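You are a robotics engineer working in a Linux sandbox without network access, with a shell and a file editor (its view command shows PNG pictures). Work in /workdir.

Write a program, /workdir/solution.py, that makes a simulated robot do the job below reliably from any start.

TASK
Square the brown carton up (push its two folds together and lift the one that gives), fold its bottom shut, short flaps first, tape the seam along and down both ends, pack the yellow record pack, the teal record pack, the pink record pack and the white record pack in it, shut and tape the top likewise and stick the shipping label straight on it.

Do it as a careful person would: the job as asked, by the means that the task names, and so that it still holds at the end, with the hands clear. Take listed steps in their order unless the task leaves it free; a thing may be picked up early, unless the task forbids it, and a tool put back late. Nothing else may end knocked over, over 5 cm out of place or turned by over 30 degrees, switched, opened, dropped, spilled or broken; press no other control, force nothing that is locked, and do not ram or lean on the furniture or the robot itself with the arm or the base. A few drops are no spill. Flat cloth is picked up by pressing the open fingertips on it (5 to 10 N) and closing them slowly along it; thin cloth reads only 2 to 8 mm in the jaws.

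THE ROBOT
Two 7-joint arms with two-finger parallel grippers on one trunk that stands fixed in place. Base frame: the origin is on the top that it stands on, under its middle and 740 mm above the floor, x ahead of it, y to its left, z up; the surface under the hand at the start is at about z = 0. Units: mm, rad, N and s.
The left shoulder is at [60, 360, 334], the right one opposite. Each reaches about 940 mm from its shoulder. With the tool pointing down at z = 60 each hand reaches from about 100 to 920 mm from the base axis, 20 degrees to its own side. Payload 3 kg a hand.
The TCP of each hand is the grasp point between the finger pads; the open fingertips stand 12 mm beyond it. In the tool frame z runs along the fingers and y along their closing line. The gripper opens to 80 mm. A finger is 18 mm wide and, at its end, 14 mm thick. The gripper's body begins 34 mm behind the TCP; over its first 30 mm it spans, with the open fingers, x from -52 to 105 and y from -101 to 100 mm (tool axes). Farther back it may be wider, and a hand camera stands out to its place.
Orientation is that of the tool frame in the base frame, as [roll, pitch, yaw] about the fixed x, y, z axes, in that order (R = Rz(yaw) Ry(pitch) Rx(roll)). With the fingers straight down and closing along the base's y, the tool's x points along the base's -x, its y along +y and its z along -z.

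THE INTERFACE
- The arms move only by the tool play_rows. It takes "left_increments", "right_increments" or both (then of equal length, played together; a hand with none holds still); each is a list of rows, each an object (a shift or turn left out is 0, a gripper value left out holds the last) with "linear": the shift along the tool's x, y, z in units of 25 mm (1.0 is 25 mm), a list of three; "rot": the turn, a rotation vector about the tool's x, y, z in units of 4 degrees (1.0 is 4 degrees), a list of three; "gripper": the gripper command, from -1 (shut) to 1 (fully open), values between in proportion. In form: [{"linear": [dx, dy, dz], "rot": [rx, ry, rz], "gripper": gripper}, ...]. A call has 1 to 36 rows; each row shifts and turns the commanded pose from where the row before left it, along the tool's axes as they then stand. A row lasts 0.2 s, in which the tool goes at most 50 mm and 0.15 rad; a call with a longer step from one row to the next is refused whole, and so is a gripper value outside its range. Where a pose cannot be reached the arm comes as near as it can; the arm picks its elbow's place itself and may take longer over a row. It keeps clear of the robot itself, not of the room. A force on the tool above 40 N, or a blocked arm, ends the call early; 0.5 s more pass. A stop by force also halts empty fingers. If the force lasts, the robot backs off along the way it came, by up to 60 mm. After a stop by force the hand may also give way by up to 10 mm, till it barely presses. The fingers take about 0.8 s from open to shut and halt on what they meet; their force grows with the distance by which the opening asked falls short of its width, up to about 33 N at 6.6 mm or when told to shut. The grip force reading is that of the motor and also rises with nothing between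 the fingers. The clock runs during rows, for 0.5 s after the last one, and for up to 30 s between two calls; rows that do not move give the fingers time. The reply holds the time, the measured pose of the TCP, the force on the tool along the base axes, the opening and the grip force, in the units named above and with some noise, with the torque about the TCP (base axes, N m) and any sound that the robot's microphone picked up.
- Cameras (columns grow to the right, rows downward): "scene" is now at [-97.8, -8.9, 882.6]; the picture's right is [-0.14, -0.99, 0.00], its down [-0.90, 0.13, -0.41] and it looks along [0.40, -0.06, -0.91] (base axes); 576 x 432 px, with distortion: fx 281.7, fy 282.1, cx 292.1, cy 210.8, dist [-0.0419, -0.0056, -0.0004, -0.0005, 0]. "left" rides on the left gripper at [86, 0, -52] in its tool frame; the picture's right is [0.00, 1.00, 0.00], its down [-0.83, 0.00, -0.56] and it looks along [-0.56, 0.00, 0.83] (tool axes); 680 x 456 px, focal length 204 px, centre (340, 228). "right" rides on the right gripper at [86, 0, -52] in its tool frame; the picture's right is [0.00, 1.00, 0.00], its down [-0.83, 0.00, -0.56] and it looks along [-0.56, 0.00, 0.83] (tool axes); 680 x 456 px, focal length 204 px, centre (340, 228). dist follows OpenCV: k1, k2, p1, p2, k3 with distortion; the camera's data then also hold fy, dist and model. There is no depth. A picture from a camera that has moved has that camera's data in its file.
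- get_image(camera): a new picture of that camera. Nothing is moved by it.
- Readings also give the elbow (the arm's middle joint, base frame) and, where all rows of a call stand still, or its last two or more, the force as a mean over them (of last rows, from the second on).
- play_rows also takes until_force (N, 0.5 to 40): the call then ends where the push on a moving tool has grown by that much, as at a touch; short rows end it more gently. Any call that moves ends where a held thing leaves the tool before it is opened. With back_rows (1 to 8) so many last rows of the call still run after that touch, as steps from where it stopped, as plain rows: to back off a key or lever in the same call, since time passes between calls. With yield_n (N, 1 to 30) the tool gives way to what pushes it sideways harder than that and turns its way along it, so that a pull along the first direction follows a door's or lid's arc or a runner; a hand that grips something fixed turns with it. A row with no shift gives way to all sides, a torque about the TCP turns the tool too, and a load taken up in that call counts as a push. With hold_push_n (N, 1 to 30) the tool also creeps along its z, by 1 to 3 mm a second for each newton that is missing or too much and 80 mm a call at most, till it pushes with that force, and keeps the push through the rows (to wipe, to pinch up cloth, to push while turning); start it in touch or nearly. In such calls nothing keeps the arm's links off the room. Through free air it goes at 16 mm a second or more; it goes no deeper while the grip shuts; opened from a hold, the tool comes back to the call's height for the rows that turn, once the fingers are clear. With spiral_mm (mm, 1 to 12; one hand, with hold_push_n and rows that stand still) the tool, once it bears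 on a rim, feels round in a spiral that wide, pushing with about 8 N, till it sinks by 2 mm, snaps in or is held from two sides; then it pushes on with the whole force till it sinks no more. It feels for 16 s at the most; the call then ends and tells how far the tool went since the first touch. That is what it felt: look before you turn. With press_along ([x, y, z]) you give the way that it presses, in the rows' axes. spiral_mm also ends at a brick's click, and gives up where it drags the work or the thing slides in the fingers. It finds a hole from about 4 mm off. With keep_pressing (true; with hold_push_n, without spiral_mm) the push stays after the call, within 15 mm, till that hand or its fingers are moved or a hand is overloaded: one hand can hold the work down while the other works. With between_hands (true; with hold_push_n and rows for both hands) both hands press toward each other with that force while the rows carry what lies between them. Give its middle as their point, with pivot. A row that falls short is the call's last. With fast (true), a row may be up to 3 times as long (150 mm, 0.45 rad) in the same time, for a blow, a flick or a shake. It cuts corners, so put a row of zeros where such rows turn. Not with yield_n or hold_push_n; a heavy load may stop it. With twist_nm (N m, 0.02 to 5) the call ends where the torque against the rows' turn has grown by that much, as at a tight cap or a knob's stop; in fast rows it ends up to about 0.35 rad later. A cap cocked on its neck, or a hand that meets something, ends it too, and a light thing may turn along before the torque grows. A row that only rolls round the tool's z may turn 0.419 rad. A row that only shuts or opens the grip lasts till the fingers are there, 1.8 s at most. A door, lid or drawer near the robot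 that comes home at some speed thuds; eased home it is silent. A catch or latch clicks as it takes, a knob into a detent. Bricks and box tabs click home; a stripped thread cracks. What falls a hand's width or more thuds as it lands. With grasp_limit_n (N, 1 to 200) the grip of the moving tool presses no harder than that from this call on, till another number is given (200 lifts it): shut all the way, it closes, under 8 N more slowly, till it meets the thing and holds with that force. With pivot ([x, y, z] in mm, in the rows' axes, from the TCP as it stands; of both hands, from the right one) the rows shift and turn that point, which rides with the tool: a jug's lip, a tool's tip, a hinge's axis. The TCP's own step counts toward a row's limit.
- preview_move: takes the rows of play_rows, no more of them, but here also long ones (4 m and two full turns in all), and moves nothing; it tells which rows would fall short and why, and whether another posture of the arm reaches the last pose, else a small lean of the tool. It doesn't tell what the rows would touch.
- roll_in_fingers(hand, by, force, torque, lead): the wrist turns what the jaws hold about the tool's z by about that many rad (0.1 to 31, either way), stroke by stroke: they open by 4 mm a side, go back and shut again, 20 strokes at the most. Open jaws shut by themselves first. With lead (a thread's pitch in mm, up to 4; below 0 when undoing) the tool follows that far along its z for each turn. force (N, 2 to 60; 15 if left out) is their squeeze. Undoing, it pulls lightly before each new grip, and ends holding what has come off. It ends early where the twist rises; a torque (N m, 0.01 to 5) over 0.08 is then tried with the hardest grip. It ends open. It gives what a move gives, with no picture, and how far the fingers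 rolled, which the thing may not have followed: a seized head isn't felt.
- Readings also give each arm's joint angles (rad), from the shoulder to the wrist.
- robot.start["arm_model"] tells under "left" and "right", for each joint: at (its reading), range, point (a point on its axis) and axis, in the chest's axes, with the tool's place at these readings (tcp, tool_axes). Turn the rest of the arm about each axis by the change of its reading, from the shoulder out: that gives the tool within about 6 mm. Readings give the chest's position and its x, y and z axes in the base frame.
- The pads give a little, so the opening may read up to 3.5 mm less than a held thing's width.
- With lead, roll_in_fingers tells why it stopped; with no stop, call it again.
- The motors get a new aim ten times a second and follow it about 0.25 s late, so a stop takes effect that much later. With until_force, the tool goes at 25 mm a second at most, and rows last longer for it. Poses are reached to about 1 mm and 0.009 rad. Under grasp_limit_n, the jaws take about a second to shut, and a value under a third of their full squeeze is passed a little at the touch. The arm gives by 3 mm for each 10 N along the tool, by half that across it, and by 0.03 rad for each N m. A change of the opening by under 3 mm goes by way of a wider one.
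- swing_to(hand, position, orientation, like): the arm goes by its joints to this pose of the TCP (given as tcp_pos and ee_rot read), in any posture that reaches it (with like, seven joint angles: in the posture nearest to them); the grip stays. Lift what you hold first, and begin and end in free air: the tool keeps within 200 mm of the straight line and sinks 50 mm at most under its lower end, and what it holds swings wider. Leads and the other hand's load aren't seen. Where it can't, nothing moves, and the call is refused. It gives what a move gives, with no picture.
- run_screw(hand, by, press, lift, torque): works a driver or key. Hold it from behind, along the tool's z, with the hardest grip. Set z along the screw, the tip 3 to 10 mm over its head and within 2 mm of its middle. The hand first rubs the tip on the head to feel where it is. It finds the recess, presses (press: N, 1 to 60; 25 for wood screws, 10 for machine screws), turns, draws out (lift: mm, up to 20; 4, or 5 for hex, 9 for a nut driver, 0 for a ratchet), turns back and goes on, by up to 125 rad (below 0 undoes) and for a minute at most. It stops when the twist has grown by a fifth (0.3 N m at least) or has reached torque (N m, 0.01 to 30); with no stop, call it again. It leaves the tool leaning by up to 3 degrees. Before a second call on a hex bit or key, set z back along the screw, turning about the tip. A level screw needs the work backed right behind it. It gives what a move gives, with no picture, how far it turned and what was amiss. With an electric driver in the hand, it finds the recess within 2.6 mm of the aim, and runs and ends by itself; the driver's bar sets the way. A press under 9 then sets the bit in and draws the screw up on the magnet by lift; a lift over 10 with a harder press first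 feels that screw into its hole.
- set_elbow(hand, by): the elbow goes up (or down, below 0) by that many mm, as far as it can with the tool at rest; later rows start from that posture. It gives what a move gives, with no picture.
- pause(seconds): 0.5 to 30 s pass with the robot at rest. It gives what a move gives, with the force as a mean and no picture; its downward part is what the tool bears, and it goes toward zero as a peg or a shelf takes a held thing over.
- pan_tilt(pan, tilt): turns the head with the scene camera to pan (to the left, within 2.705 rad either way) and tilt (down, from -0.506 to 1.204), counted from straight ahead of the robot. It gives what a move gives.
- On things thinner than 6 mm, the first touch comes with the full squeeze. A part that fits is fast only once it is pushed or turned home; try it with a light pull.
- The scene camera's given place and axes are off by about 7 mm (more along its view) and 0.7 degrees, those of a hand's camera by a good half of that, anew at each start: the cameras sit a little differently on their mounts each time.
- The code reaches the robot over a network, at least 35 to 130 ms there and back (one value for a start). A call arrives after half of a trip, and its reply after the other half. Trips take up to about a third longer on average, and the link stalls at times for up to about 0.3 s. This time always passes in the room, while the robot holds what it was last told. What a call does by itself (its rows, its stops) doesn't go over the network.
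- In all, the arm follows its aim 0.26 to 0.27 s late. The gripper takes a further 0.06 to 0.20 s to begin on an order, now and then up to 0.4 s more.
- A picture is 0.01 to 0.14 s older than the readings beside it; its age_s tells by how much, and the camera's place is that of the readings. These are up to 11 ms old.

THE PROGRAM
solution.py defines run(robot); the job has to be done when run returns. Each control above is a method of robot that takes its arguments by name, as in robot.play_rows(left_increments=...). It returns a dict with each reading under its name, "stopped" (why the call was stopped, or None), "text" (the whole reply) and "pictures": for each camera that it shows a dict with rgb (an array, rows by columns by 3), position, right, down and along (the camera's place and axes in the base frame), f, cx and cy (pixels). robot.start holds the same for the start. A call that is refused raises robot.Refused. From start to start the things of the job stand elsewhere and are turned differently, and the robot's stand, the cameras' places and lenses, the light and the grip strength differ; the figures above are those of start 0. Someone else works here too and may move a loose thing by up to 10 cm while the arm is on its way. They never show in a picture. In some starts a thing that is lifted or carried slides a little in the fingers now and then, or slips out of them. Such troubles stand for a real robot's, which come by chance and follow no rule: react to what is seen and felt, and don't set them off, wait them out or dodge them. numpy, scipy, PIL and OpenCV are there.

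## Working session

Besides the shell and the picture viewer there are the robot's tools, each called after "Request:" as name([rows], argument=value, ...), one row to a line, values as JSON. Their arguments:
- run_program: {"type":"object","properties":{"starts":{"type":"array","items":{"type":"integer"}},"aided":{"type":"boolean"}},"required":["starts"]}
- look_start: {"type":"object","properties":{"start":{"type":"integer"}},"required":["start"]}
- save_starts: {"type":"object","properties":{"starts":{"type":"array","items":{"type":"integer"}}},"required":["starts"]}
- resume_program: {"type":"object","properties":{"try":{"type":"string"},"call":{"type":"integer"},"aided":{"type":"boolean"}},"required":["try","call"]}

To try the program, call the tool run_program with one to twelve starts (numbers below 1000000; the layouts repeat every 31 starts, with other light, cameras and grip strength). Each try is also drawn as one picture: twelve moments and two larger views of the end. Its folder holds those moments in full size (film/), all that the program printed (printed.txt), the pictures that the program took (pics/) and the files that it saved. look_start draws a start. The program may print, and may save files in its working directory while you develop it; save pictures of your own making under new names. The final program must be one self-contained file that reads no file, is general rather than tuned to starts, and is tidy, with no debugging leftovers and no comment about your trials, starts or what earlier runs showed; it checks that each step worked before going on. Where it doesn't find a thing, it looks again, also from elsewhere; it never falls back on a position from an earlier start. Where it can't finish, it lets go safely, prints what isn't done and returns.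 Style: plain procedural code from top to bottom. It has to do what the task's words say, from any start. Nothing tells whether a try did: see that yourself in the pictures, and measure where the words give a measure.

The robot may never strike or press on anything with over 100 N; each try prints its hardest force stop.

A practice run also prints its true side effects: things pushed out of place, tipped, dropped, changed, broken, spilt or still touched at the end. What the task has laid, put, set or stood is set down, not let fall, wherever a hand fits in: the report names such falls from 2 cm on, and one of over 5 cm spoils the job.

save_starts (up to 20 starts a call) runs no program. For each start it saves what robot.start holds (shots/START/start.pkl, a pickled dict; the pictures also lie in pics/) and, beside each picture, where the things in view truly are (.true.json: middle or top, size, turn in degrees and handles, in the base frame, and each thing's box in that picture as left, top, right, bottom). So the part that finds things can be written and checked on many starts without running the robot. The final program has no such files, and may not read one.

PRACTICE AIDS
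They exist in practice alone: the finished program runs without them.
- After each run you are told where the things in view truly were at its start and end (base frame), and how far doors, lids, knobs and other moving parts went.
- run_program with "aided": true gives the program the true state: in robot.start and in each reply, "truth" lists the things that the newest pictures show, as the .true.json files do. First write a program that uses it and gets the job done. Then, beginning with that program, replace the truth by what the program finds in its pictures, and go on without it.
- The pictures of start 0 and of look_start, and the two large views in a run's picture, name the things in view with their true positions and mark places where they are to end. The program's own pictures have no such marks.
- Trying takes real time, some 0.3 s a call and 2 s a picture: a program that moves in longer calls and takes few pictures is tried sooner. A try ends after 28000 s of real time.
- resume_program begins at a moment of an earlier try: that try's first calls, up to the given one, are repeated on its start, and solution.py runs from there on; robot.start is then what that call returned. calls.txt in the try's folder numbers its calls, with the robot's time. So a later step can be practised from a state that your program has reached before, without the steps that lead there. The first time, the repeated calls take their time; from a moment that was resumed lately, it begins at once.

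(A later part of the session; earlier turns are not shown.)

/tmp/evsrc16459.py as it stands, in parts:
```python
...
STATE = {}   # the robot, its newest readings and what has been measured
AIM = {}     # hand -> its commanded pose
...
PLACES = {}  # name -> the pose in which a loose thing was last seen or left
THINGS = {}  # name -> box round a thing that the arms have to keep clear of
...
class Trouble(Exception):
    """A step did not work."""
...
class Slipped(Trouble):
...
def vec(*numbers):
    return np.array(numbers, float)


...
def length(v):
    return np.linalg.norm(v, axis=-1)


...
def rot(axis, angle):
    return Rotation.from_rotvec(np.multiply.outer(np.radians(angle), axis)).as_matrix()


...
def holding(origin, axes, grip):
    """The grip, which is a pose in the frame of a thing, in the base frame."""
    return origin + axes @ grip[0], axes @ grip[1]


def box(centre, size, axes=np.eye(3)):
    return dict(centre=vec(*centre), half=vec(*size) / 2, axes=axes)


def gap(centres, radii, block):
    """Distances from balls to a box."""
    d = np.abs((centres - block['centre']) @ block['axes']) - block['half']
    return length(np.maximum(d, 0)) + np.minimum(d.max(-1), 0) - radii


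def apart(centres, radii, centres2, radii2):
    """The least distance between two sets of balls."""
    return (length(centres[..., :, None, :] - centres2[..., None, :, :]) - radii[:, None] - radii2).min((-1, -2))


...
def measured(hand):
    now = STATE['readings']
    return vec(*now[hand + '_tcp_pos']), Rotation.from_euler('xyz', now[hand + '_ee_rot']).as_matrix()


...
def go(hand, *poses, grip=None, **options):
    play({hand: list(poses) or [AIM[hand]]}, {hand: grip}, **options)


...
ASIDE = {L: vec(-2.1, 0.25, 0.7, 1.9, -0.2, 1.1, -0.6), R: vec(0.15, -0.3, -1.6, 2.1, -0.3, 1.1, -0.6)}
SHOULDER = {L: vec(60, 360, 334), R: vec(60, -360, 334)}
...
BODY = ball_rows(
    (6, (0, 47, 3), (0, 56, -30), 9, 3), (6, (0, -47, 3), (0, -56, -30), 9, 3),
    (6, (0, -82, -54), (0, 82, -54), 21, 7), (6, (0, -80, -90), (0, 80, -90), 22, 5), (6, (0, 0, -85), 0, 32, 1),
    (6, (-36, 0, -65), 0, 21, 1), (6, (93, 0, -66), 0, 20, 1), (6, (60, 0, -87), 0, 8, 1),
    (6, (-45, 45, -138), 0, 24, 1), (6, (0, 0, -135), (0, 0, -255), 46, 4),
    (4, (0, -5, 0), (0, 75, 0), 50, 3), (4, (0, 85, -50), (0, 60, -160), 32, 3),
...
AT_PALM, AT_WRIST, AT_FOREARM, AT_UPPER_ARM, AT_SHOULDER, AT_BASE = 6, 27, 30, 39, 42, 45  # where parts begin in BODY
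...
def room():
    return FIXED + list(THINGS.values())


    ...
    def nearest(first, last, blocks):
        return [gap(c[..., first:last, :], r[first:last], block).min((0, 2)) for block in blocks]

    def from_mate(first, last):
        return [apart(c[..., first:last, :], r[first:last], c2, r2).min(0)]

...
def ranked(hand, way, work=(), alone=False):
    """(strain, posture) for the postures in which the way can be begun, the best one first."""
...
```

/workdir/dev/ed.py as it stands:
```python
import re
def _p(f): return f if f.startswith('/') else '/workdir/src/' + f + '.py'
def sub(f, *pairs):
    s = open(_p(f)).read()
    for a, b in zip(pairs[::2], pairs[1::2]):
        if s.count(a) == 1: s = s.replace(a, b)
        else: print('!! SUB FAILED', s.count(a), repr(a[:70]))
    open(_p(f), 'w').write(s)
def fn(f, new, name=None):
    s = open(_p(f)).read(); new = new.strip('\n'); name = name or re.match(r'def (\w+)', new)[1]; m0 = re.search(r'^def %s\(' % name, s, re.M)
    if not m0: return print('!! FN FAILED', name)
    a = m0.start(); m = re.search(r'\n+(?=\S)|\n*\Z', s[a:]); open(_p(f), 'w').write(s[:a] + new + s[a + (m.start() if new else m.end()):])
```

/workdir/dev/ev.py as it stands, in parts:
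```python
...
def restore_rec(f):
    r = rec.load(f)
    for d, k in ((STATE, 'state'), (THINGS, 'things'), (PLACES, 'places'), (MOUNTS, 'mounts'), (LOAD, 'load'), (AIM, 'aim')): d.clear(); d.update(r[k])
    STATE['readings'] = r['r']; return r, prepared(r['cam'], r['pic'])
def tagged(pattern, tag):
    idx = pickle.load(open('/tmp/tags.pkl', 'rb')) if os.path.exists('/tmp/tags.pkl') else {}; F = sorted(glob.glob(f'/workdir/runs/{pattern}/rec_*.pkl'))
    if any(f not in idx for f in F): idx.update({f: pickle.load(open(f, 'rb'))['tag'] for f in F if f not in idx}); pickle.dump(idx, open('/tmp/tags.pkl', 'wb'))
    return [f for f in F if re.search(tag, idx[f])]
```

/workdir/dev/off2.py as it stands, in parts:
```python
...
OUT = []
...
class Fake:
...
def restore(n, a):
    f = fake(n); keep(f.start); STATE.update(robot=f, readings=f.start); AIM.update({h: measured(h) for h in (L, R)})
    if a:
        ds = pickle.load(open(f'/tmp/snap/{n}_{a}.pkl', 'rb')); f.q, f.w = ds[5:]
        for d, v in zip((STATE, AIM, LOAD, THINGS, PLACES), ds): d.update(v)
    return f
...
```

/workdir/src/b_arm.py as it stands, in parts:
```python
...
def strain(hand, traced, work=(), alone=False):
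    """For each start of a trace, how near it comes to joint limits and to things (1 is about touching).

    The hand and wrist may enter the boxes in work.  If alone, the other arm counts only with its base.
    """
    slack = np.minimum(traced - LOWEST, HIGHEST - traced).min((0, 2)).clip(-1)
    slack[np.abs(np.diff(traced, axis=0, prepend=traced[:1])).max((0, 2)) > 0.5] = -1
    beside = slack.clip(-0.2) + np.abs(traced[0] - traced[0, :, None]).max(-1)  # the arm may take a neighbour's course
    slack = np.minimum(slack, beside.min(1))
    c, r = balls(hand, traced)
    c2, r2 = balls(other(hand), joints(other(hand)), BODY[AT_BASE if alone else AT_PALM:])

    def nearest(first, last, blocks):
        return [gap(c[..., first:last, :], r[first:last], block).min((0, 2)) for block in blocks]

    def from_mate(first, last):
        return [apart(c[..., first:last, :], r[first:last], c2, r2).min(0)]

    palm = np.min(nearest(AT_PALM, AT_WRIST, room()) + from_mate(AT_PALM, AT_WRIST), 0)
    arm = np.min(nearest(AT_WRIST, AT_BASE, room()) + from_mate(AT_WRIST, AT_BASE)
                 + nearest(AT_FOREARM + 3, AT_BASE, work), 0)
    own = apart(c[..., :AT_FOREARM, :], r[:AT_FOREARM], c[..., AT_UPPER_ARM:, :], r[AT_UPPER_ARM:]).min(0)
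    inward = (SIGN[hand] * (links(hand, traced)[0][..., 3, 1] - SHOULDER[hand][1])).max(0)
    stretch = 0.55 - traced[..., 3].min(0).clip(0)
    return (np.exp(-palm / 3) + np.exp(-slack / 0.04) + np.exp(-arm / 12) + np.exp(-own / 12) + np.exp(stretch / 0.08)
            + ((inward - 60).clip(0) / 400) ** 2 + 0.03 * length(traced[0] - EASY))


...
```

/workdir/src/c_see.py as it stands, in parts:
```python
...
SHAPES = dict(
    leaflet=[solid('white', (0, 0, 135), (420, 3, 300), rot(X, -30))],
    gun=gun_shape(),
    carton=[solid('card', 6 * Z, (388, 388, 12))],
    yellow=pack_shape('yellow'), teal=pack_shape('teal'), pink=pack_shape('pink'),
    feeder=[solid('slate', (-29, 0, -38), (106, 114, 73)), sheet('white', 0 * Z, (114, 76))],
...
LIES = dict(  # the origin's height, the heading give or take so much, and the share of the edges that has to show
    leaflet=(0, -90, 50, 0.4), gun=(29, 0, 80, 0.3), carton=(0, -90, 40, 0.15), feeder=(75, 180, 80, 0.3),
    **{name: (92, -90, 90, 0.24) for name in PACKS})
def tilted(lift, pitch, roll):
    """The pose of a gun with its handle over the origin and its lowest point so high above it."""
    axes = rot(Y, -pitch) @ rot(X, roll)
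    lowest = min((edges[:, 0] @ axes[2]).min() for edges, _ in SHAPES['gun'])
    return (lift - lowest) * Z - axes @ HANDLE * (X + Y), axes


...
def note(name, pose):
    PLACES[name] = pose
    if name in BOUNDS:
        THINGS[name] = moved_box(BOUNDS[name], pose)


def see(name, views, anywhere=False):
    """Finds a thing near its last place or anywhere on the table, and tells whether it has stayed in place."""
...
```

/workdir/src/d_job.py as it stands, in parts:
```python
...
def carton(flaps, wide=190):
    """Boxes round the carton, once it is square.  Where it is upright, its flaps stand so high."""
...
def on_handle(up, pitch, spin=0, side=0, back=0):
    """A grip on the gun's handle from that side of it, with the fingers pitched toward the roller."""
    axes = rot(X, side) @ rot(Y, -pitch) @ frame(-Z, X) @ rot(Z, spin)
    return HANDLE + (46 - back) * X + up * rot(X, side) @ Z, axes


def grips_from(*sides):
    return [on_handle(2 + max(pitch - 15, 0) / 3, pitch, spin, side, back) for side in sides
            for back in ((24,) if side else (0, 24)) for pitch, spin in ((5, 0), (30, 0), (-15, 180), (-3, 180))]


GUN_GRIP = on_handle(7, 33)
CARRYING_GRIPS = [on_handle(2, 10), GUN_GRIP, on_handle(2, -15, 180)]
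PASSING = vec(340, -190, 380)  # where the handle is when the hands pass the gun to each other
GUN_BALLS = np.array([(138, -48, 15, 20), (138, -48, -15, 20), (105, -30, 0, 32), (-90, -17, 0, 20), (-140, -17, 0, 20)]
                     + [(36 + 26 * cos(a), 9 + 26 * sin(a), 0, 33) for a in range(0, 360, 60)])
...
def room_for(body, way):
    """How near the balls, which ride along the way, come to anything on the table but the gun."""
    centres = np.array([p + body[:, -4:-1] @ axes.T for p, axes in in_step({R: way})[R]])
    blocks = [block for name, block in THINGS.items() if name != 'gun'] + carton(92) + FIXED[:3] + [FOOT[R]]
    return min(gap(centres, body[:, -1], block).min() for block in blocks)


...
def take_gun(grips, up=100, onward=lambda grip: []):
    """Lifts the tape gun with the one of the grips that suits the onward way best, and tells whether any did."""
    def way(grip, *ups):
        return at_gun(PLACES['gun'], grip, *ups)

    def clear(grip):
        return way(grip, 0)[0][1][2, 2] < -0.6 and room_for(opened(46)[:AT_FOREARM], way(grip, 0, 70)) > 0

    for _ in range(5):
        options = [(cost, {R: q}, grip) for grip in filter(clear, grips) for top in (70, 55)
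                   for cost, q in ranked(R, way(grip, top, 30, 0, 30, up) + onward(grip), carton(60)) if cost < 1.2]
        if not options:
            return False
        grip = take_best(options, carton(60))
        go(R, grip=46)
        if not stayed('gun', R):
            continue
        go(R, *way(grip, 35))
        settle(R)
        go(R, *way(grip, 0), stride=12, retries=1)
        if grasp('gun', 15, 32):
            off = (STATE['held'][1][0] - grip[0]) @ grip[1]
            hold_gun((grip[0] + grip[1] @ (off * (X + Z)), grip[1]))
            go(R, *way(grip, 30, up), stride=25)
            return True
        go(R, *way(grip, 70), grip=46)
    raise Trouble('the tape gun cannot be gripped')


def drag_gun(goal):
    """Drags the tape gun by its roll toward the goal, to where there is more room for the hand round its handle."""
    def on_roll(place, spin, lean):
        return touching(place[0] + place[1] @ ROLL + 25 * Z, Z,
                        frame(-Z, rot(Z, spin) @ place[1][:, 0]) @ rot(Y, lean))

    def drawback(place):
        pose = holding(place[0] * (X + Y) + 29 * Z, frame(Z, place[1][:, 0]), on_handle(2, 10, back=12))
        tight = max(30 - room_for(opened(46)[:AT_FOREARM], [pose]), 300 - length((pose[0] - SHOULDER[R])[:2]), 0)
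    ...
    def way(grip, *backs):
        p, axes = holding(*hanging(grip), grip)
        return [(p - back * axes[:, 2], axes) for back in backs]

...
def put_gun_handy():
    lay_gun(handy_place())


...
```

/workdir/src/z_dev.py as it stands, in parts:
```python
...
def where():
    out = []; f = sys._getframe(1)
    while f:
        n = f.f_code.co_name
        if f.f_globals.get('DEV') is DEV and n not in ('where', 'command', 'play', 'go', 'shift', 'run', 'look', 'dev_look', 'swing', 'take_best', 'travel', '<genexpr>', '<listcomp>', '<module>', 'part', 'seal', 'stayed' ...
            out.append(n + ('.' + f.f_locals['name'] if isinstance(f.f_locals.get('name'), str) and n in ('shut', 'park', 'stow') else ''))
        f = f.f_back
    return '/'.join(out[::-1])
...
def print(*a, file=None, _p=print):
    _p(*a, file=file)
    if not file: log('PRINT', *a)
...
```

```bash
cd /workdir/dev; cat ev.py rp.py hv.py fg.py flip.py gp.py
```

```text
import sys, pickle, json, time, types, glob, os
import rec
src = lambda *n: '\n'.join(open('/workdir/src/%s.py' % k).read() for k in n)
open('/tmp/evsrc%d.py' % os.getpid(), 'w').write(src('a_base', 'b_arm', 'c_see', 'd_job'))
exec(compile(src('a_base', 'b_arm', 'c_see', 'd_job'), '/tmp/evsrc%d.py' % os.getpid(), 'exec'))
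z = open('/workdir/src/z_dev.py').read(); exec(z[z.index('def true_upright'):z.index('def dev_look')])
np.set_printoptions(legacy="1.25", precision=1, suppress=True, linewidth=200)
M0 = dict(MOUNTS)
def begin(s):
    d = pickle.load(open(f'/workdir/shots/{s}/start.pkl', 'rb')); STATE.clear(); THINGS.clear(); LOAD.clear(); MOUNTS.update(M0)
    STATE.update(robot=types.SimpleNamespace(start=d), readings=d); T = {}
    for c in CAMERAS: T.update({t['name']: t for t in json.load(open(f'/workdir/shots/{s}/pics/000_{c}.true.json'))['things']})
    return d, T
def draw(view, parts, pose, im=None, reach=5):
    im = view['rgb'][:, :, ::-1].copy() if im is None else im
    edges = placed(np.vstack([e for e, _ in parts]), pose); ch, out, off, cl, _ = matches(view, edges, [moved_box(b, pose) for _, b in parts if b], reach)
    for r, c, k in zip(*pixels(view, edges[ch, 0]), cl): cv2.circle(im, (int(c), int(r)), 1, (0, 255, 0) if k > .5 else (0, 255, 255) if k > .25 else (255, 0, 255), -1)
    return im
def masked(view):
    im = view['rgb'][:, :, ::-1].copy(); m = np.repeat(np.repeat(np.isfinite(view['past robot']), 4, 0), 4, 1); im[m] = im[m] * (1, .75, .6); return im
def montage(ims, cols, sc=1, f='/tmp/m.png'):
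    out = []
    for r in ims:
        im = np.zeros((456, 680, 3), 'u1'); im[:r.shape[0], :r.shape[1]] = r; out.append(cv2.resize(im[:400], None, fx=sc, fy=sc, interpolation=cv2.INTER_AREA))
    out += [out[0] * 0] * (-len(out) % cols); cv2.imwrite(f, np.vstack([np.hstack(out[k:k + cols]) for k in range(0, len(out), cols)]))
def survey_views(run):
    d, T = begin(int(run.split('start')[1]))
    for c in (L, R): see_fingers(prepared(c, d['pictures'][c]))
    V = [prepared(c, d['pictures'][c]) for c in CAMERAS]
    for f in rec.files(run)[:3]:
        r = rec.load(f); STATE['readings'] = r['r']; V.append(prepared(r['cam'], r['pic'])); T.update(r['truth'])
    return V, T
def tpose(t, z=0, dy=0): return vec(*t['centre'][:2], z), rot(Z, t['yaw'] + dy)
def fit_at(name, shape, views, pose, own=(), sp=(.5, .5, .3), leeway=8):
    for view in views:
        mount(view, MOUNTS['error']); view['free'] = np.minimum(view['past robot'], first_hit(view['eye'], view['rays'], [b for n, b in THINGS.items() if n != name]))
    e, s = np.reshape(own, (-1, 2)).T
    return fit(shape, lambda v: (pose[0] + vec(*v[:2], 0), rot(Z, v[2]) @ pose[1]), np.hstack([0, 0, 0, e]), (*sp, *s), views, leeway)
def colour_samples(C, views, parts, pose):
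    for view in views:
        edges = placed(np.vstack([e for e, _ in parts]), pose); ch, out, off, cl, pitch = matches(view, edges, [moved_box(b, pose) for _, b in parts if b], 5)
        seen = shown(view, edges[ch, 0] - 3 * pitch[:, None] * out, 1.2 * pitch)
        for c, s in zip(edges[ch, 4], seen): C.setdefault(next(n for n in COLOURS if np.allclose(COLOURS[n][0], c)), []).append(s)
def colour_report(C):
    for n, a in C.items(): print(n, len(a), *[np.percentile(np.array(a)[:, k], (10, 50, 90)).round(2).tolist() for k in range(3)])
def restore_rec(f):
    r = rec.load(f)
    for d, k in ((STATE, 'state'), (THINGS, 'things'), (PLACES, 'places'), (MOUNTS, 'mounts'), (LOAD, 'load'), (AIM, 'aim')): d.clear(); d.update(r[k])
    STATE['readings'] = r['r']; return r, prepared(r['cam'], r['pic'])
def tagged(pattern, tag):
    idx = pickle.load(open('/tmp/tags.pkl', 'rb')) if os.path.exists('/tmp/tags.pkl') else {}; F = sorted(glob.glob(f'/workdir/runs/{pattern}/rec_*.pkl'))
    if any(f not in idx for f in F): idx.update({f: pickle.load(open(f, 'rb'))['tag'] for f in F if f not in idx}); pickle.dump(idx, open('/tmp/tags.pkl', 'wb'))
    return [f for f in F if re.search(tag, idx[f])]
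"""rp.py [-k kinds] [-m move] [-d N,N] runs: replay the recorded looks"""
from ev import *
import argparse
ap = argparse.ArgumentParser(); ap.add_argument('-k', default=''); ap.add_argument('-m', type=float, default=0); ap.add_argument('-d', default=''); ap.add_argument('-t', type=float, default=4); ap.add_argument('runs', nargs='+'); A = ap.parse_args()
LAST = {}; _locate = locate
def locate(name, shape, views, pose, **o):
    t0 = time.time(); b = _locate(name, shape, views, pose, **o); LAST.update(b, shape=shape, t=time.time() - t0); return b
import ev; ev.locate = locate
rng = np.random.default_rng(1); S = {}; ims = []
def off(p, Q):
    if not A.m: return p, Q
    return p + rot(Z, rng.uniform(0, 360)) @ X * A.m * rng.uniform(.4, 1), rot(Z, rng.uniform(-.2, .2) * A.m) @ Q
for run in A.runs:
    V, T = survey_views(run); PLACES.clear()
    for n in PACKS: PLACES[n] = tpose(T[n + ' record pack'], 92)
    PLACES.update(leaflet=tpose(T['leaflet']), gun=tpose(T['red tape gun'], 29), feeder=tpose(T['shipping label'], 75, -90))
    see('leaflet', V); see_table(V); see('feeder', V); see('gun', V); fixed = {k: THINGS[k] for k in ('leaflet', 'wall')}
    groups = []
    for f in rec.files(run)[3:]:
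        r = rec.load(f); r['n'] = int(f[-7:-4])
        if groups and groups[-1][-1]['n'] == r['n'] - 1 and groups[-1][-1]['tag'] == r['tag']: groups[-1].append(r)
        else: groups.append([r])
    for g in groups:
        r = g[0]; tag = r['tag']; K = g[-1]['known']; now = {}; [now.update(x['truth']) for x in g]; cams = ''.join(x['cam'][0] for x in g)
        STATE.update({k: v for k, v in r['state'].items() if isinstance(k, str)}, readings=r['r']); THINGS.clear(); THINGS.update(r['things'], **fixed)
        top = 'rim' in STATE and top_up(STATE['rim'][0]); kind = re.sub(r'\.(yellow|teal|pink|white)', '', tag) + ':' + cams + ('^' if top else '')
        if not tag or not re.search(A.k, kind) or (A.d and A.d != 'bad' and str(r['n']) not in A.d.split(',')): continue
        W = [prepared(x['cam'], x['pic']) for x in g]; ev.look = lambda *c: W; name = (re.findall('yellow|teal|pink|white', tag) or [''])[0]; note = ''; per = 360
        try:
            if 'take_pack' in tag:
                true = tpose(K[name + ' record pack'], 92); per = 180; PLACES[name] = off(THINGS[name]['centre'], THINGS[name]['axes']); see(name, W)
            elif 'held' in tag:
                true = None
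                grip = GUN_GRIP if 'gun' in tag else (vec(0, 0, 80), frame(-Z, X)) if 'park' in tag else moved(PACK_GRIP, -92 * Z * (PACK_GRIP[0][2] > 100))
                got = see_held(name or 'gun', grip)
            elif 'take_gun' in tag: true = tpose(K['red tape gun'], 29); PLACES['gun'] = off(THINGS['gun']['centre'], THINGS['gun']['axes']); see('gun', W)
            elif 'take_label' in tag: true = tpose(K['shipping label'], 75, -90); PLACES['feeder'] = off(*true); see('feeder', W)
            elif tag == 'drag' or tag == 'square' and 'lying' not in r['state']:
                t = K['brown carton inside']; Q = rot(Z, t['yaw']); true = vec(*t['top'][:2], 0) + Q @ vec(90, 96.5, 0), Q
                PLACES['carton'] = off(STATE['flat'][0] + 195 * STATE['flat'][1], frame(Z, STATE['flat'][1])); see('carton', W)
            elif tag in ('square', 'stand_up/carry'):
                t = K['brown carton']; Q = rot(Z, t['yaw']); th = 180 - K['brown carton back wall']['now']; true = vec(*t['centre'][:2], 0) + 90 * cos(th) * Q[:, 0], Q; kind += 'lying'; note = 90 - th
                STATE['lying'] = off(*STATE['lying']); see_lying(W)
            elif tag in ('stick_label.lay', 'stick_label.wipe'): rim, u = STATE['rim']; true = tpose(K['shipping label'], 0, -90); per = 180; note = see_label(W, rim + 47 * np.cross(u, Z) + 3 * Z, -u, 'lay' in tag); print('   label', note)
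            else:
                o, c = (-69, 25) if top else (0, 47); t = true_upright(now, STATE['rim'][0][2]) or STATE['rim']; true = t[0], frame(Z, t[1]); note = K['brown carton back wall']['now'] - 90
                fl = {'shut': (0, o, o), 'shut.over': (51, o, o), 'shut.brace': (86, o, c), 'shut.again': (87, c, c), 'shut.press': (90, c, 90), 'splay': (0, 0, 0)}.get(tag, (0, -69, -69) if 'stow' in tag else (90, 90, 90))
                STATE['rim'] = off(*STATE['rim']); STATE['flaps'] = fl; see_upright(W); rim, u = STATE['rim']; far = np.cross(Z, u)
                if kind.startswith('tape:s'): print('   seam', [share_of('orange', W, np.array([rim + a * u + (b + o) * far + 2 * Z for a in range(-100, 101, 10) for b in (-8, 8)])).round(2) for o in (0, 55)])
                if kind.startswith('turn_over'): print('   ends', [share_of('orange', [w], np.array([rim + 109 * s * u + (b + o) * far - a * Z for a in range(5, 45, 5) for b in (-8, 8)])).round(2) for w, s in zip(W, (-1, 1)) for o in (0, -55)])
                if kind.startswith('stow:r'): print('   in', name, [share_of(n, W, np.array([rim + a * u + (b + s) * far - 18 * Z for a in range(-80, 81, 10) for b in range(-30, 31, 5)])).round(2) for n, (s, _) in zip(PACKS, SLOTS)])
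        except Unseen: note = 'UNSEEN'
        e = vec(*(LAST['pose'][0] - true[0])[:2], wrapped(azimuth(LAST['pose'][1][:, 0]) - azimuth(true[1][:, 0]), per)) if true else vec(*(got[0] - grip[0])[::2], np.degrees(Rotation.from_matrix(got[1] @ grip[1].T).as_rotvec()[1]))
        S.setdefault(kind, []).append([*e, 100 * LAST['share'], LAST['score'], LAST['t']])
        bad = np.abs(e * (1, 1, 1.5)).max() > A.t or note == 'UNSEEN'
        if bad or A.d not in ('', 'bad'):
            print(run[4:], r['n'], kind, name, e, 'sh %.2f sc %.0f' % (LAST['share'], LAST['score']), LAST['own'], note)
            if A.d: ims += [draw(v, LAST['shape'](*LAST['own']), LAST['pose']) for v in W if not mount(v, LAST['mounts']['error'])]
for k, a in S.items(): a = np.array(a); print('%-36s n%-3d mean %s sd %s share %.0f..%.0f score>%.0f %.1fs' % (k, len(a), a[:, :3].mean(0), a[:, :3].std(0), a[:, 3].min(), a[:, 3].max(), a[:, 4].min(), a[:, 5].mean()))
if ims: montage(ims[:12], 3 if len(ims) < 10 else 4, .75)
exec(open('/workdir/dev/ev.py').read())
_l = locate
def locate(*a, **k):
    global B, SH; B = _l(*a, **k); SH = a[1]; return B
ims=[]; E={}
for f in tagged(sys.argv[1], sys.argv[2] + '.*see_held'):
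    r, v = restore_rec(f); name = STATE['held'][0]; look = lambda *c: [v]
    g = PARK_GRIP if 'rim' not in STATE else PACK_GRIP
    try: g2 = gun_grip() if name == 'gun' else see_held(name, g)
    except Unseen: g2 = None
    t = r['truth'].get('red tape gun' if name == 'gun' else name + ' record pack'); p, Q = measured(R)
    if not t: continue
    e = (p - Q @ g2[1].T @ g2[0] - t['centre']) @ Q if g2 else vec(99, 99, 99); E.setdefault(name, []).append([*e, B['share']])
    if length(e) > 4:
        print(f[-24:-4], name, 'err', e, 'sh%.0f' % (100 * B['share']), B['values'], 'assumed err', (p - Q @ g[1].T @ g[0] - t['centre']) @ Q); ims.append(draw(v, SH(), B['pose']))
for n, e in E.items(): e = np.array(e); print(n, len(e), 'median', np.median(e, 0), 'max', np.abs(e).max(0), 'min share %.2f' % e[:, 3].min())
if ims: montage(ims[:6], 3, .7)
"""fg.py PATTERN..: replays see_fallen_gun on the first look of each search, against the truth"""
exec(open('ev.py').read())
_l=locate; S=[]
def locate(*a,**k):
    b=_l(*a,**k); S.append(b); return b
for run in [d.split('/')[-1] for a in sys.argv[1:] for d in sorted(glob.glob('/workdir/runs/'+a))]:
    F=tagged(run,'/search'); last=None
    for i,f in enumerate(F):
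        r=pickle.load(open(f,'rb'))
        if r['cam']!='scene' or i<2: continue
        t=r['known'].get('red tape gun')
        key=t and tuple(np.round(np.array(t['centre'])/30))
        if t and key==last: continue
        last=key
        V=[restore_rec(g)[1] for g in F[i-2:i+1]]; S.clear(); t0=time.time()
        try: see_fallen_gun(V); o,A=PLACES['gun']; res='%s %d tilt%d'%((o+A@vec(-94,-17,0)).round(),azimuth(A[:,0]),np.degrees(np.arccos(A[2,2].clip(-1,1))))
        except Unseen: res='UNSEEN'
        S.sort(key=lambda b:-b['share']); top=[]
        for b in S:
            if all(abs(wrapped(b['values'][2]-c['values'][2]))>20 or abs(wrapped(b['values'][5]-c['values'][5]))>45 for c in top): top.append(b)
        print(run[4:],f[-7:-4],res,'TRUE',t and (t['handles'][0],t['yaw'],t['tilt']),*['sh%d%s'%(100*b['share'],b['values'][2:].round().astype(int).tolist()) for b in top[:2]],'%ds'%(time.time()-t0),flush=True)
import sys; A=sys.argv[1:]; sys.argv=["x"]
exec(open('/workdir/dev/off2.py').read())
_w=Fake.reply
def reply(s,stopped=None):
    r=_w(s,stopped)
    if 'change_grip' in where():
        for h in (L,R): r[h+'_width']=s.w[h] or 22
    return r
Fake.reply=reply
def log(*a):
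    if 'COST' in str(a[0]): OUT.append('%s:c%s' % (a[1][-14:], a[0].split()[1]))
n=int(A[0])
for side in eval(A[1]):
  for spin in (0,180)[:1+(side!=90)]:
    for pitch in ((30,) if side==90 else (-15,0) if spin else (5,30)):
      for new in eval(A[2]):
        f=restore(n,7); f.q[L]=ASIDE[L].copy(); f.q[R]=ASIDE[R].copy(); f.w[R]=22; STATE['readings']=f.reply(); AIM.update({h:measured(h) for h in (L,R)}); del THINGS['gun']; hold_gun(on_handle(2,pitch,spin,side))
        try: change_grip(CARRYING_GRIPS[new])
        except Trouble as e: OUT.append(str(e))
        print(side,spin,pitch,new,OUT,['%s=%d'%(k[1],v[0]) for k,v in f.worst.items()])
"""gp.py starts: plots the gun's carrying paths (top and side) -> /tmp/m.png"""
import sys; A=sys.argv[1:]; sys.argv=["x"]
exec(open('/workdir/dev/off2.py').read())
_c=Fake.check; P=[]
def check(s):
    _c(s)
    if 'held' in STATE and STATE['held'][0]=='gun':
        p,Q=tool(R,s.q[R]); P.append(p+Q@((vec(29,-5,0)-GUN_GRIP[0])@GUN_GRIP[1]))
Fake.check=check
ims=[]
for n in A:
    im=np.full((520,480,3),255,np.uint8); T=lambda p:(int(140-.3*p[1]),int(220-.3*p[0])); S=lambda p:(int(140-.3*p[1]),int(510-.3*p[2])); out=[]
    for k,col in ((7,(255,0,0)),(8,(255,160,0)),(19,(0,0,255)),(20,(0,160,255)),(24,(0,150,0))):
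        P.clear(); f=part(int(n),k,k); out.append('%d:%.1fm %s'%(k,length(np.diff(P,axis=0)).sum()/1000,' '.join(OUT)))
        for a,b in zip(P,P[1:]): cv2.line(im,T(a),T(b),col,1); cv2.line(im,S(a),S(b),col,1)
        if k==7:
            c=STATE['table']; cv2.rectangle(im,T(c),T(c+vec(-700,1300,0)),(0,0,0)); cv2.circle(im,T(SHOULDER[R]),18,(0,0,0))
            for b in [b for m,b in THINGS.items() if m!='wall']+carton(0):
                C=b['centre']+(np.array([(i,j,l) for i in(-1,1) for j in(-1,1) for l in(-1,1)])*b['half'])@b['axes'].T
                for F in (T,S): cv2.polylines(im,[cv2.convexHull(np.array([F(c) for c in C]))],True,(150,150,150))
    print(n,*out); cv2.putText(im,n,(5,15),0,.5,(0,0,0)); ims.append(im)
while len(ims)%3: ims.append(ims[0]*0)
cv2.imwrite('/tmp/m.png',np.vstack([np.hstack(ims[k:k+3]) for k in range(0,len(ims),3)]))
```

```bash
cd /workdir/dev; cat > gs.py <<'EOF'
"""gs.py PATTERN: replays every look at the gun against the truth"""
exec(open('/workdir/dev/ev.py').read())
_l = locate
def locate(*a, **k):
    global B; B = _l(*a, **k); return B
for run in [d.split('/')[-1] for a in sys.argv[1:] for d in sorted(glob.glob('/workdir/runs/'+a))]:
    out=[]
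    F=tagged(run,'survey')
    V=[]
    for f in F[3:6]: r,v=restore_rec(f); V.append(v)
    try: see('gun',V,True)
    except Unseen: out.append('UNSEEN')
    r2,_=restore_rec(tagged(run,'park')[0])
    out.append('survey %d e%.0f |'%(100*B['share'],length(B['pose'][0]-PLACES['gun'][0])))
    for f in tagged(run,'(take_gun|lay_gun)$'):
        r,v=restore_rec(f)
        try: see('gun',[v])
        except Unseen: out.append('UNSEEN')
        out.append('%s%d'%(r['tag'][-8:-4].strip('/')[0],100*B['share']))
    print(run,*out,flush=True)
EOF
export OMP_NUM_THREADS=1; (python3 gs.py '078_start15*' '078_start17*' > /tmp/a.txt 2>&1 &) ; python3 gs.py '078_start16*' > /tmp/b.txt 2>&1; sleep 5; cat /tmp/a.txt /tmp/b.txt
```

```text
078_start155 survey 52 e1 | t51 l52 t53 l53 t55 l58
078_start157 survey 46 e1 | t49 l52 t51 t55 l54 t52 t56 l51 t53 t33 t36 t38
078_start158 survey 46 e1 | t53 l51 t52 l56 t55 l55
078_start159 survey 44 e1 | t47 l49 t49 l51 t53 l57
078_start170 survey 51 e1 | t51 l52 t49 l54 t53 l51
078_start172 survey 50 e0 | t54 l50 t54 l56 t54 l56
078_start160 survey 50 e0 | t45 l50 t44 l52 t55 l54
078_start161 survey 50 e1 | t49 l50 t53 l52 t57 l54
078_start163 survey 50 e1 | t52 l47 t50 l53 t52 l55
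078_start164 survey 49 e1 | t36 t34 t33 l53 t48 l46 t49 l51 t49 l38
078_start165 survey 47 e1 | t55 l52 t53 l53 t55 l57
078_start166 survey 47 e0 | t52 l52 t54 l55 t54 l53
```

```bash
cd /workdir/runs; grep -n "gun" 078_start164/log.txt | cut -c1-170 | head -24; grep -h PRINT 078_*/log.txt
```

```text
4:    see#12 gun [ 141. -556.] -1 sh55 [-159. -376.   -1.]
124:#185 367 attempt/put_gun_handy/lay_gun/take_gun r(98,-590,84) F(0,0,0) w50   
125:    see#186 gun [ 142. -557.] -1 sh27 [ 2. -1. -0.]
126:    see#195 gun [  53. -572.] -1 sh37 [-111.  -20.   -1.   30.   -0.    1.]
127:    see#195 gun [ 140. -427.] -60 sh29 [-24. 125. -60.  29.   0. 179.]
128:    see#195 gun [  53. -571.] 12 sh13 [-111.  -19.   12.   33.   22.  -91.]
129:    see#195 gun [  57. -572.] 11 sh12 [-107.  -20.   11.   18.    7.   88.]
130:    see#195 gun [  53. -572.] -1 sh38 [-111.  -20.   -1.   30.   -0.    1.]
131:    see#195 gun [  52. -571.] 2 sh15 [-112.  -19.    2.   36.   13.   79.]
132:    see#195 gun [  53. -566.] 21 sh24 [-111.  -14.   21.   25.    2.  180.]
133:    see#195 gun [  52. -572.] 2 sh12 [-112.  -20.    2.   36.   16.  -94.]
134:    see#195 gun [  53. -572.] -1 sh36 [-111.  -20.   -1.   32.   -1.    0.]
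135:    see#195 gun [  55. -564.] -0 sh12 [-109.  -12.   -0.   63.   -8.   77.]
136:    see#195 gun [ 142. -426.] -62 sh27 [-22. 126. -62.  38.  -4. 178.]
137:    see#195 gun [  62. -579.] 23 sh11 [-102.  -27.   23.   78.  -15. -108.]
138:#200 412 attempt/put_gun_handy/lay_gun/take_gun r(99,-589,84) F(0,0,0) w50   
139:    see#201 gun [ 142. -557.] -1 sh30 [1. 0. 0.]
140:    see#211 gun [  53. -572.] -1 sh39 [-119.  -28.   -1.   29.   -0.    1.]
141:    see#211 gun [ 141. -426.] -61 sh27 [-31. 118. -61.  29.  -0. 179.]
142:    see#211 gun [  54. -570.] 11 sh13 [-118.  -26.   11.   34.   22.  -91.]
143:    see#211 gun [  36. -576.] 2 sh11 [-136.  -32.    2.   19.    7.   87.]
144:    see#211 gun [  53. -572.] -1 sh38 [-119.  -28.   -1.   30.   -1.    1.]
145:    see#211 gun [  52. -569.] -1 sh14 [-120.  -25.   -1.   40.    9.   86.]
146:    see#211 gun [  53. -566.] 20 sh24 [-119.  -22.   20.   28.    1.  179.]
PRINT Trouble in shutting and taping the top: it slipped out of the fingers
PRINT Trouble in shutting and taping the top: it slipped out of the fingers
PRINT Trouble in shutting and taping the top: it slipped out of the fingers
PRINT Trouble in shutting and taping the top: stopped in row 1 (right hand): the force on the tool passed its limit at 40 N (the readings are from after the stop); the commanded pose is now the measured one
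PRINT Trouble in shutting and taping the top: stopped in row 1 (right hand): the force on the tool passed its limit at 40 N (the readings are from after the stop); the commanded pose is now the measured one
PRINT Trouble in shutting and taping the top: stopped in row 1 (right hand): the force on the tool passed its limit at 40 N (the readings are from after the stop); the commanded pose is now the measured one
PRINT Not done: shutting and taping the top; laying the tape gun aside; taking the label; laying it on the carton; wiping it down; putting the tape gun back
```

```bash
cd /workdir/dev; cat > _e.py <<'EOF'
from ed import *
sub('c_see','gun=(29, 0, 80, 0.3)','gun=(29, 0, 80, 0.22)')
sub('d_job','''        go(R, *way(grip, 70), grip=46)
    raise Trouble('the tape gun cannot be gripped')''','''        go(R, *way(grip, 70), grip=46)
        search('gun')
    raise Trouble('the tape gun cannot be gripped')''')
EOF
python3 _e.py
cat > mc.py <<'EOF'
"""mc.py LAYOUT STEP SEED COUNT [roll]: offline recovery of a gun that lies somewhere"""
import sys; A=sys.argv[1:]; sys.argv=["x"]
exec(open('/workdir/dev/off2.py').read())
_w=Fake.reply
def reply(s,stopped=None):
    r=_w(s,stopped)
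    if 'change_grip' in where():
        for h in (L,R): r[h+'_width']=s.w[h] or 22
    return r
Fake.reply=reply
def search(name): pass
for nm in ('drag_gun','change_grip'):
    def w(*a,_f=globals()[nm],nm=nm): OUT.append(nm.upper()); return _f(*a)
    globals()[nm]=w
n,step,seed,count=map(int,A[:4]); rng=np.random.default_rng(seed)
for k in range(count):
    f=restore(n,step); f.q[L]=ASIDE[L].copy(); f.q[R]=ASIDE[R].copy(); STATE['readings']=f.reply(); AIM.update({h:measured(h) for h in (L,R)}); THINGS.pop('gun',None)
    while True:
        pitch,roll=eval(A[4])[rng.integers(len(eval(A[4])))]
        p=vec(rng.uniform(0,560),rng.uniform(-900,-100),0); yaw=rng.uniform(-180,180)
        pose=holding(p,rot(Z,yaw),tilted(0,pitch,roll))
        c=pose[0]+GUN_BALLS[:,:3]@pose[1].T
        if room_for(GUN_BALLS,[pose])>0 and (length((c-SHOULDER[R])[:,:2])-GUN_BALLS[:,3]).min()>75: break
    note('gun',pose); t=time.time()
    try: put_gun_handy(); res='ok'
    except Trouble as e: res='FAIL %s'%e
    print(k,p[:2].round(),'%.0f'%yaw,pitch,roll,res,*OUT,'|',*['%s=%d'%(k[1],v[0]) for k,v in f.worst.items() if v[0]<3],'%.0fs'%(time.time()-t),flush=True)
EOF
export OMP_NUM_THREADS=1; (timeout 500 python3 mc.py 25 8 1 20 '[(0,0)]' > /tmp/a.txt 2>&1 &) ; timeout 500 python3 mc.py 3 8 2 16 '[(0,180),(0,180),(22,-90),(3,90)]' > /tmp/b.txt 2>&1; sleep 2; cat /tmp/a.txt /tmp/b.txt | cut -c1-220
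```

```text
0 [ 114. -690.] 90 0 0 ok | 2s
1 [ 155. -771.] 169 0 0 ok | 2s
2 [ 332. -692.] 122 0 0 ok | 2s
3 [ 107. -835.] 128 0 0 ok | 2s
4 [ 153. -894.] 52 0 0 ok | 1s
5 [  92. -600.] -66 0 0 ok | 2s
6 [   3. -690.] -28 0 0 ok | 1s
7 [ 191. -465.] -109 0 0 ok DRAG_GUN | 6s
8 [ 558. -705.] -88 0 0 FAIL no posture of the arms reaches there DRAG_GUN put_gun_handy/lay_gun/fetch_gun/w/drag_gun/hop:c15.61 | 3s
9 [ 204. -541.] -48 0 0 ok DRAG_GUN | 8s
10 [  61. -737.] -78 0 0 ok | 2s
11 [ 274. -730.] -132 0 0 ok | 2s
12 [ 431. -479.] -126 0 0 ok DRAG_GUN DRAG_GUN DRAG_GUN | 19s
13 [ 105. -586.] -97 0 0 ok | 2s
14 [ 214. -497.] -174 0 0 ok DRAG_GUN | 8s
15 [  71. -722.] 22 0 0 ok | 1s
16 [ 217. -267.] 38 0 0 ok | 9s
17 [ 161. -274.] -90 0 0 FAIL no posture of the arms reaches there DRAG_GUN put_gun_handy/lay_gun/fetch_gun/w/drag_gun/hop:c65.75 | 2s
18 [  19. -751.] 63 0 0 ok | 2s
19 [  86. -492.] -128 0 0 ok DRAG_GUN | 8s
0 [  84. -554.] 61 0 180 FAIL no posture of the arms reaches there DRAG_GUN put_gun_handy/lay_gun/fetch_gun/w/drag_gun/hop:c4.10 | 2s
1 [ 499. -280.] -65 22 -90 FAIL no posture of the arms reaches there DRAG_GUN put_gun_handy/lay_gun/fetch_gun/w/drag_gun/hop:c750.10 | 5s
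2 [ 518. -523.] 70 22 -90 FAIL no posture of the arms reaches there DRAG_GUN put_gun_handy/lay_gun/fetch_gun/w/drag_gun/hop:c293.55 | 5s
3 [  59. -738.] 138 22 -90 FAIL the hand does not get at the tape gun DRAG_GUN put_gun_handy/lay_gun/fetch_gun/w/drag_gun/hop:c2.67 DRAG_GUN put_gun_handy/lay_gun/fetch_gun/w/drag_gun/hop:c3.81 DRAG_GUN put_gun_handy/lay
4 [  96. -755.] 37 22 -90 FAIL the hand does not get at the tape gun DRAG_GUN put_gun_handy/lay_gun/fetch_gun/w/drag_gun/hop:c3.24 DRAG_GUN put_gun_handy/lay_gun/fetch_gun/w/drag_gun/hop:c1.11 DRAG_GUN put_gun_handy/lay_
5 [ 166. -892.] 118 0 180 ok CHANGE_GRIP | load-L=-12 7s
6 [  62. -854.] 173 0 180 ok CHANGE_GRIP | load-L=-12 7s
7 [ 178. -861.] -40 0 180 ok CHANGE_GRIP | load-L=-12 9s
8 [ 118. -548.] -71 3 90 FAIL the hand does not get at the tape gun DRAG_GUN DRAG_GUN DRAG_GUN DRAG_GUN DRAG_GUN | 21s
9 [  33. -733.] 23 0 180 ok CHANGE_GRIP | load-L=-12 9s
10 [  48. -696.] 43 3 90 FAIL the hand does not get at the tape gun DRAG_GUN DRAG_GUN DRAG_GUN DRAG_GUN DRAG_GUN | 16s
11 [  49. -524.] 32 0 180 ok DRAG_GUN put_gun_handy/lay_gun/fetch_gun/w/drag_gun/hop:c1.13 CHANGE_GRIP | load-L=-12 12s
12 [ 351. -346.] 141 22 -90 FAIL the hand does not get at the tape gun DRAG_GUN put_gun_handy/lay_gun/fetch_gun/w/drag_gun/hop:c2.95 DRAG_GUN put_gun_handy/lay_gun/fetch_gun/w/drag_gun/hop:c1.99 DRAG_GUN put_gun_handy/la
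13 [  86. -588.] 25 22 -90 FAIL the hand does not get at the tape gun DRAG_GUN put_gun_handy/lay_gun/fetch_gun/w/drag_gun/hop:c3.28 DRAG_GUN put_gun_handy/lay_gun/fetch_gun/w/drag_gun/hop:c2.77 DRAG_GUN put_gun_handy/lay
14 [ 538. -332.] 86 0 180 FAIL no posture of the arms reaches there DRAG_GUN put_gun_handy/lay_gun/fetch_gun/w/drag_gun/hop:c22439.57 | 4s
15 [ 110. -847.] 119 3 90 FAIL the hand does not get at the tape gun DRAG_GUN DRAG_GUN DRAG_GUN DRAG_GUN DRAG_GUN | 18s
```

```bash
cd /workdir/dev; cat > /tmp/t.py <<'EOF'
import sys; sys.argv=["x"]
exec(open('/workdir/dev/off2.py').read())
pts=np.vstack([e[:,0] for e,_ in SHAPES['gun']])
blocks=[box((0,0,-72),(40,202,76)),box((-40,0,-65),(24,40,50)),box((90,0,-66),(40,45,40))]
palm=BODY[AT_PALM:AT_WRIST]
for side in (0,180,90,-90):
  for back in (0,24,40):
    out=[]
    for pitch,spin in ((5,0),(30,0),(45,0),(-15,180),(-3,180),(10,180)):
        g=on_handle(2+max(pitch-15,0)/3,pitch,spin,side,back)
        q=(pts-g[0])@g[1]
        out.append('%d/%d: %d %d'%(pitch,spin,min(gap(q,0,b).min() for b in blocks),apart(g[0]+palm[:,1:4]@g[1].T,palm[:,4],GUN_BALLS[:,:3],GUN_BALLS[:,3])))
    print(side,back,' | '.join(out))
EOF
python3 /tmp/t.py
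```

```text
0 0 5/0: 15 22 | 30/0: 4 6 | 45/0: -4 0 | -15/180: 3 3 | -3/180: 10 15 | 10/180: 16 11
0 24 5/0: 21 18 | 30/0: 3 5 | 45/0: -5 -8 | -15/180: 2 11 | -3/180: 14 21 | 10/180: 19 16
0 40 5/0: 21 14 | 30/0: 2 4 | 45/0: -6 -5 | -15/180: 5 17 | -3/180: 18 15 | 10/180: 19 14
180 0 5/0: 7 22 | 30/0: 4 6 | 45/0: -4 0 | -15/180: 0 3 | -3/180: 5 15 | 10/180: 7 11
180 24 5/0: 11 18 | 30/0: 3 5 | 45/0: -5 -8 | -15/180: 0 11 | -3/180: 6 21 | 10/180: 14 16
180 40 5/0: 21 14 | 30/0: 2 4 | 45/0: -6 -5 | -15/180: 0 17 | -3/180: 10 15 | 10/180: 19 14
90 0 5/0: 17 22 | 30/0: 6 6 | 45/0: -2 0 | -15/180: 3 6 | -3/180: 16 19 | 10/180: 18 11
90 24 5/0: 22 18 | 30/0: 5 5 | 45/0: -3 -8 | -15/180: 11 15 | -3/180: 17 21 | 10/180: 21 16
90 40 5/0: 24 14 | 30/0: 5 4 | 45/0: -4 -5 | -15/180: 12 17 | -3/180: 22 15 | 10/180: 22 14
-90 0 5/0: -15 -25 | 30/0: 6 6 | 45/0: -2 0 | -15/180: -4 -38 | -3/180: -10 -23 | 10/180: -7 -6
-90 24 5/0: -17 -25 | 30/0: 5 5 | 45/0: -3 -8 | -15/180: -11 -15 | -3/180: -1 -1 | 10/180: 9 15
-90 40 5/0: -12 -20 | 30/0: 5 4 | 45/0: -4 -5 | -15/180: 2 -3 | -3/180: 9 11 | 10/180: 16 14
```

```bash
cd /workdir/dev; cat > _e.py <<'EOF'
from ed import *
fn('d_job','''def grips_from(*sides):
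    """Grips from these sides of the handle in which the hand keeps clear of the rest of the gun."""
    centres, radii = BODY[AT_PALM:AT_WRIST, 1:4], BODY[AT_PALM:AT_WRIST, 4]
    grips = [on_handle(2 + max(pitch - 15, 0) / 3, pitch, spin, side, back)
             for side in sides for back in ((24,) if side else (0, 24))
             for pitch, spin in ((5, 0), (30, 0), (-15, 180), (5, 180))]
    return [(p, axes) for p, axes in grips if apart(p + centres @ axes.T, radii, GUN_BALLS[:, :3], GUN_BALLS[:, 3]) > 2]
''')
sub('b_arm','''    palm = np.min(nearest(AT_PALM, AT_WRIST, room()) + from_mate(AT_PALM, AT_WRIST), 0)
    arm = np.min(nearest(AT_WRIST, AT_BASE, room()) + from_mate(AT_WRIST, AT_BASE)''','''    others = [block for block in room() if not any(block is entered for entered in work)]
    palm = np.min(nearest(AT_PALM, AT_WRIST, others) + from_mate(AT_PALM, AT_WRIST), 0)
    arm = np.min(nearest(AT_WRIST, AT_BASE, others) + from_mate(AT_WRIST, AT_BASE)''')
sub('d_job','''        options = [(cost, {R: q}, grip) for grip in filter(clear, grips) for top in (70, 55)
                   for cost, q in ranked(R, way(grip, top, 30, 0, 30, up) + onward(grip), carton(60)) if cost < 1.2]''','''        work = carton(60) + [THINGS['gun']]
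        options = [(cost, {R: q}, grip) for grip in filter(clear, grips) for top in (70, 55)
                   for cost, q in ranked(R, way(grip, top, 30, 0, 30, up) + onward(grip), work) if cost < 1.2]''')
EOF
python3 _e.py
export OMP_NUM_THREADS=1; (timeout 500 python3 mc.py 25 8 5 16 '[(22,-90),(3,90),(22,90),(3,-90)]' > /tmp/a.txt 2>&1 &) ; timeout 500 python3 mc.py 3 8 2 16 '[(0,180),(0,180),(22,-90),(3,90)]' > /tmp/b.txt 2>&1; sleep 20; cat /tmp/a.txt /tmp/b.txt | sed 's#put_gun_handy/lay_gun/fetch_gun/##g' | cut -c1-200
```

```text
0 [  30. -593.] -33 3 -90 FAIL no posture of the arms reaches there DRAG_GUN w/drag_gun/hop:c4.70 | 6s
1 [ 131. -552.] 171 22 -90 ok CHANGE_GRIP | r-gun=-13 load-L=-12 6s
2 [ 179. -260.] 3 3 -90 ok DRAG_GUN w/drag_gun/hop:c3.87 CHANGE_GRIP | r-gun=-12 load-L=-12 10s
3 [ 284. -711.] -175 22 -90 FAIL no posture of the arms reaches there DRAG_GUN w/drag_gun/hop:c15.57 | 6s
4 [ 211. -261.] -110 22 90 ok CHANGE_GRIP w/change_grip/hop_both:c1.34 | r-gun=-27 load-L=-12 8s
5 [ 343. -147.] 177 3 90 ok DRAG_GUN CHANGE_GRIP | r-gun=-35 load-L=-12 7s
6 [ 310. -815.] 131 22 90 FAIL no posture of the arms reaches there DRAG_GUN w/drag_gun/hop:c615.02 | 5s
7 [ 156. -542.] -159 3 90 ok CHANGE_GRIP | r-gun=-26 load-L=-12 8s
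8 [ 109. -627.] 154 22 90 FAIL the hand does not get at the tape gun DRAG_GUN DRAG_GUN DRAG_GUN DRAG_GUN DRAG_GUN | 14s
9 [ 223. -425.] 85 22 90 FAIL no posture of the arms reaches there DRAG_GUN w/drag_gun/hop:c11.67 | 1s
10 [  22. -781.] -103 22 90 ok CHANGE_GRIP w/change_grip/hop_both:c1.18 | r-gun=-35 load-L=-12 12s
11 [  27. -726.] 36 22 90 FAIL the hand does not get at the tape gun DRAG_GUN DRAG_GUN DRAG_GUN DRAG_GUN DRAG_GUN | 15s
12 [ 129. -203.] 2 22 -90 FAIL no posture of the arms reaches there DRAG_GUN w/drag_gun/hop:c3928.56 | 2s
13 [  28. -866.] 11 22 90 ok CHANGE_GRIP w/change_grip/hop_both:c1.18 | r-gun=-35 load-L=-12 7s
14 [ 139. -458.] 62 22 90 FAIL no posture of the arms reaches there DRAG_GUN w/drag_gun/hop:cinf | 1s
15 [ 165. -545.] -86 3 -90 FAIL no posture of the arms reaches there CHANGE_GRIP w/change_grip/hop:c164.83 | r-gun=-11 load-L=-12 6s
0 [  84. -554.] 61 0 180 ok CHANGE_GRIP w/change_grip/hop_both:c0.83 | r-gun=-6 load-feeder=-5 load-L=-12 7s
1 [ 499. -280.] -65 22 -90 FAIL no posture of the arms reaches there DRAG_GUN w/drag_gun/hop:c750.10 | 5s
2 [ 518. -523.] 70 22 -90 ok CHANGE_GRIP | r-gun=-12 load-leaflet=-18 load-L=-12 8s
3 [  59. -738.] 138 22 -90 ok CHANGE_GRIP | r-gun=-11 load-L=-12 5s
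4 [  96. -755.] 37 22 -90 FAIL the hand does not get at the tape gun DRAG_GUN w/drag_gun/hop:c3.24 DRAG_GUN w/drag_gun/hop:c1.11 DRAG_GUN w/drag_gun/hop:c2.74 DRAG_GUN w/drag_gun/hop:c1.15 DRAG_GUN w/
5 [ 166. -892.] 118 0 180 ok CHANGE_GRIP | load-L=-12 8s
6 [  62. -854.] 173 0 180 ok CHANGE_GRIP | load-L=-12 7s
7 [ 178. -861.] -40 0 180 ok CHANGE_GRIP w/change_grip/hop_both:c1.12 | load-L=-12 10s
8 [ 118. -548.] -71 3 90 FAIL the hand does not get at the tape gun DRAG_GUN DRAG_GUN DRAG_GUN DRAG_GUN DRAG_GUN | 20s
9 [  33. -733.] 23 0 180 ok CHANGE_GRIP w/change_grip/hop_both:c0.83 | load-L=-12 6s
10 [  48. -696.] 43 3 90 FAIL the hand does not get at the tape gun DRAG_GUN DRAG_GUN DRAG_GUN DRAG_GUN DRAG_GUN | 18s
11 [  49. -524.] 32 0 180 ok CHANGE_GRIP w/change_grip/hop_both:c0.85 | r-gun=-6 load-L=-12 8s
12 [ 351. -346.] 141 22 -90 ok CHANGE_GRIP | r-gun=-11 load-L=-12 7s
13 [  86. -588.] 25 22 -90 FAIL the hand does not get at the tape gun DRAG_GUN w/drag_gun/hop:c3.28 DRAG_GUN w/drag_gun/hop:c2.77 DRAG_GUN w/drag_gun/hop:c1.81 DRAG_GUN w/drag_gun/hop:c2.76 DRAG_GUN w
14 [ 538. -332.] 86 0 180 FAIL no posture of the arms reaches there DRAG_GUN w/drag_gun/hop:c22439.57 | 5s
15 [ 110. -847.] 119 3 90 ok CHANGE_GRIP | r-gun=-35 load-L=-12 5s
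```

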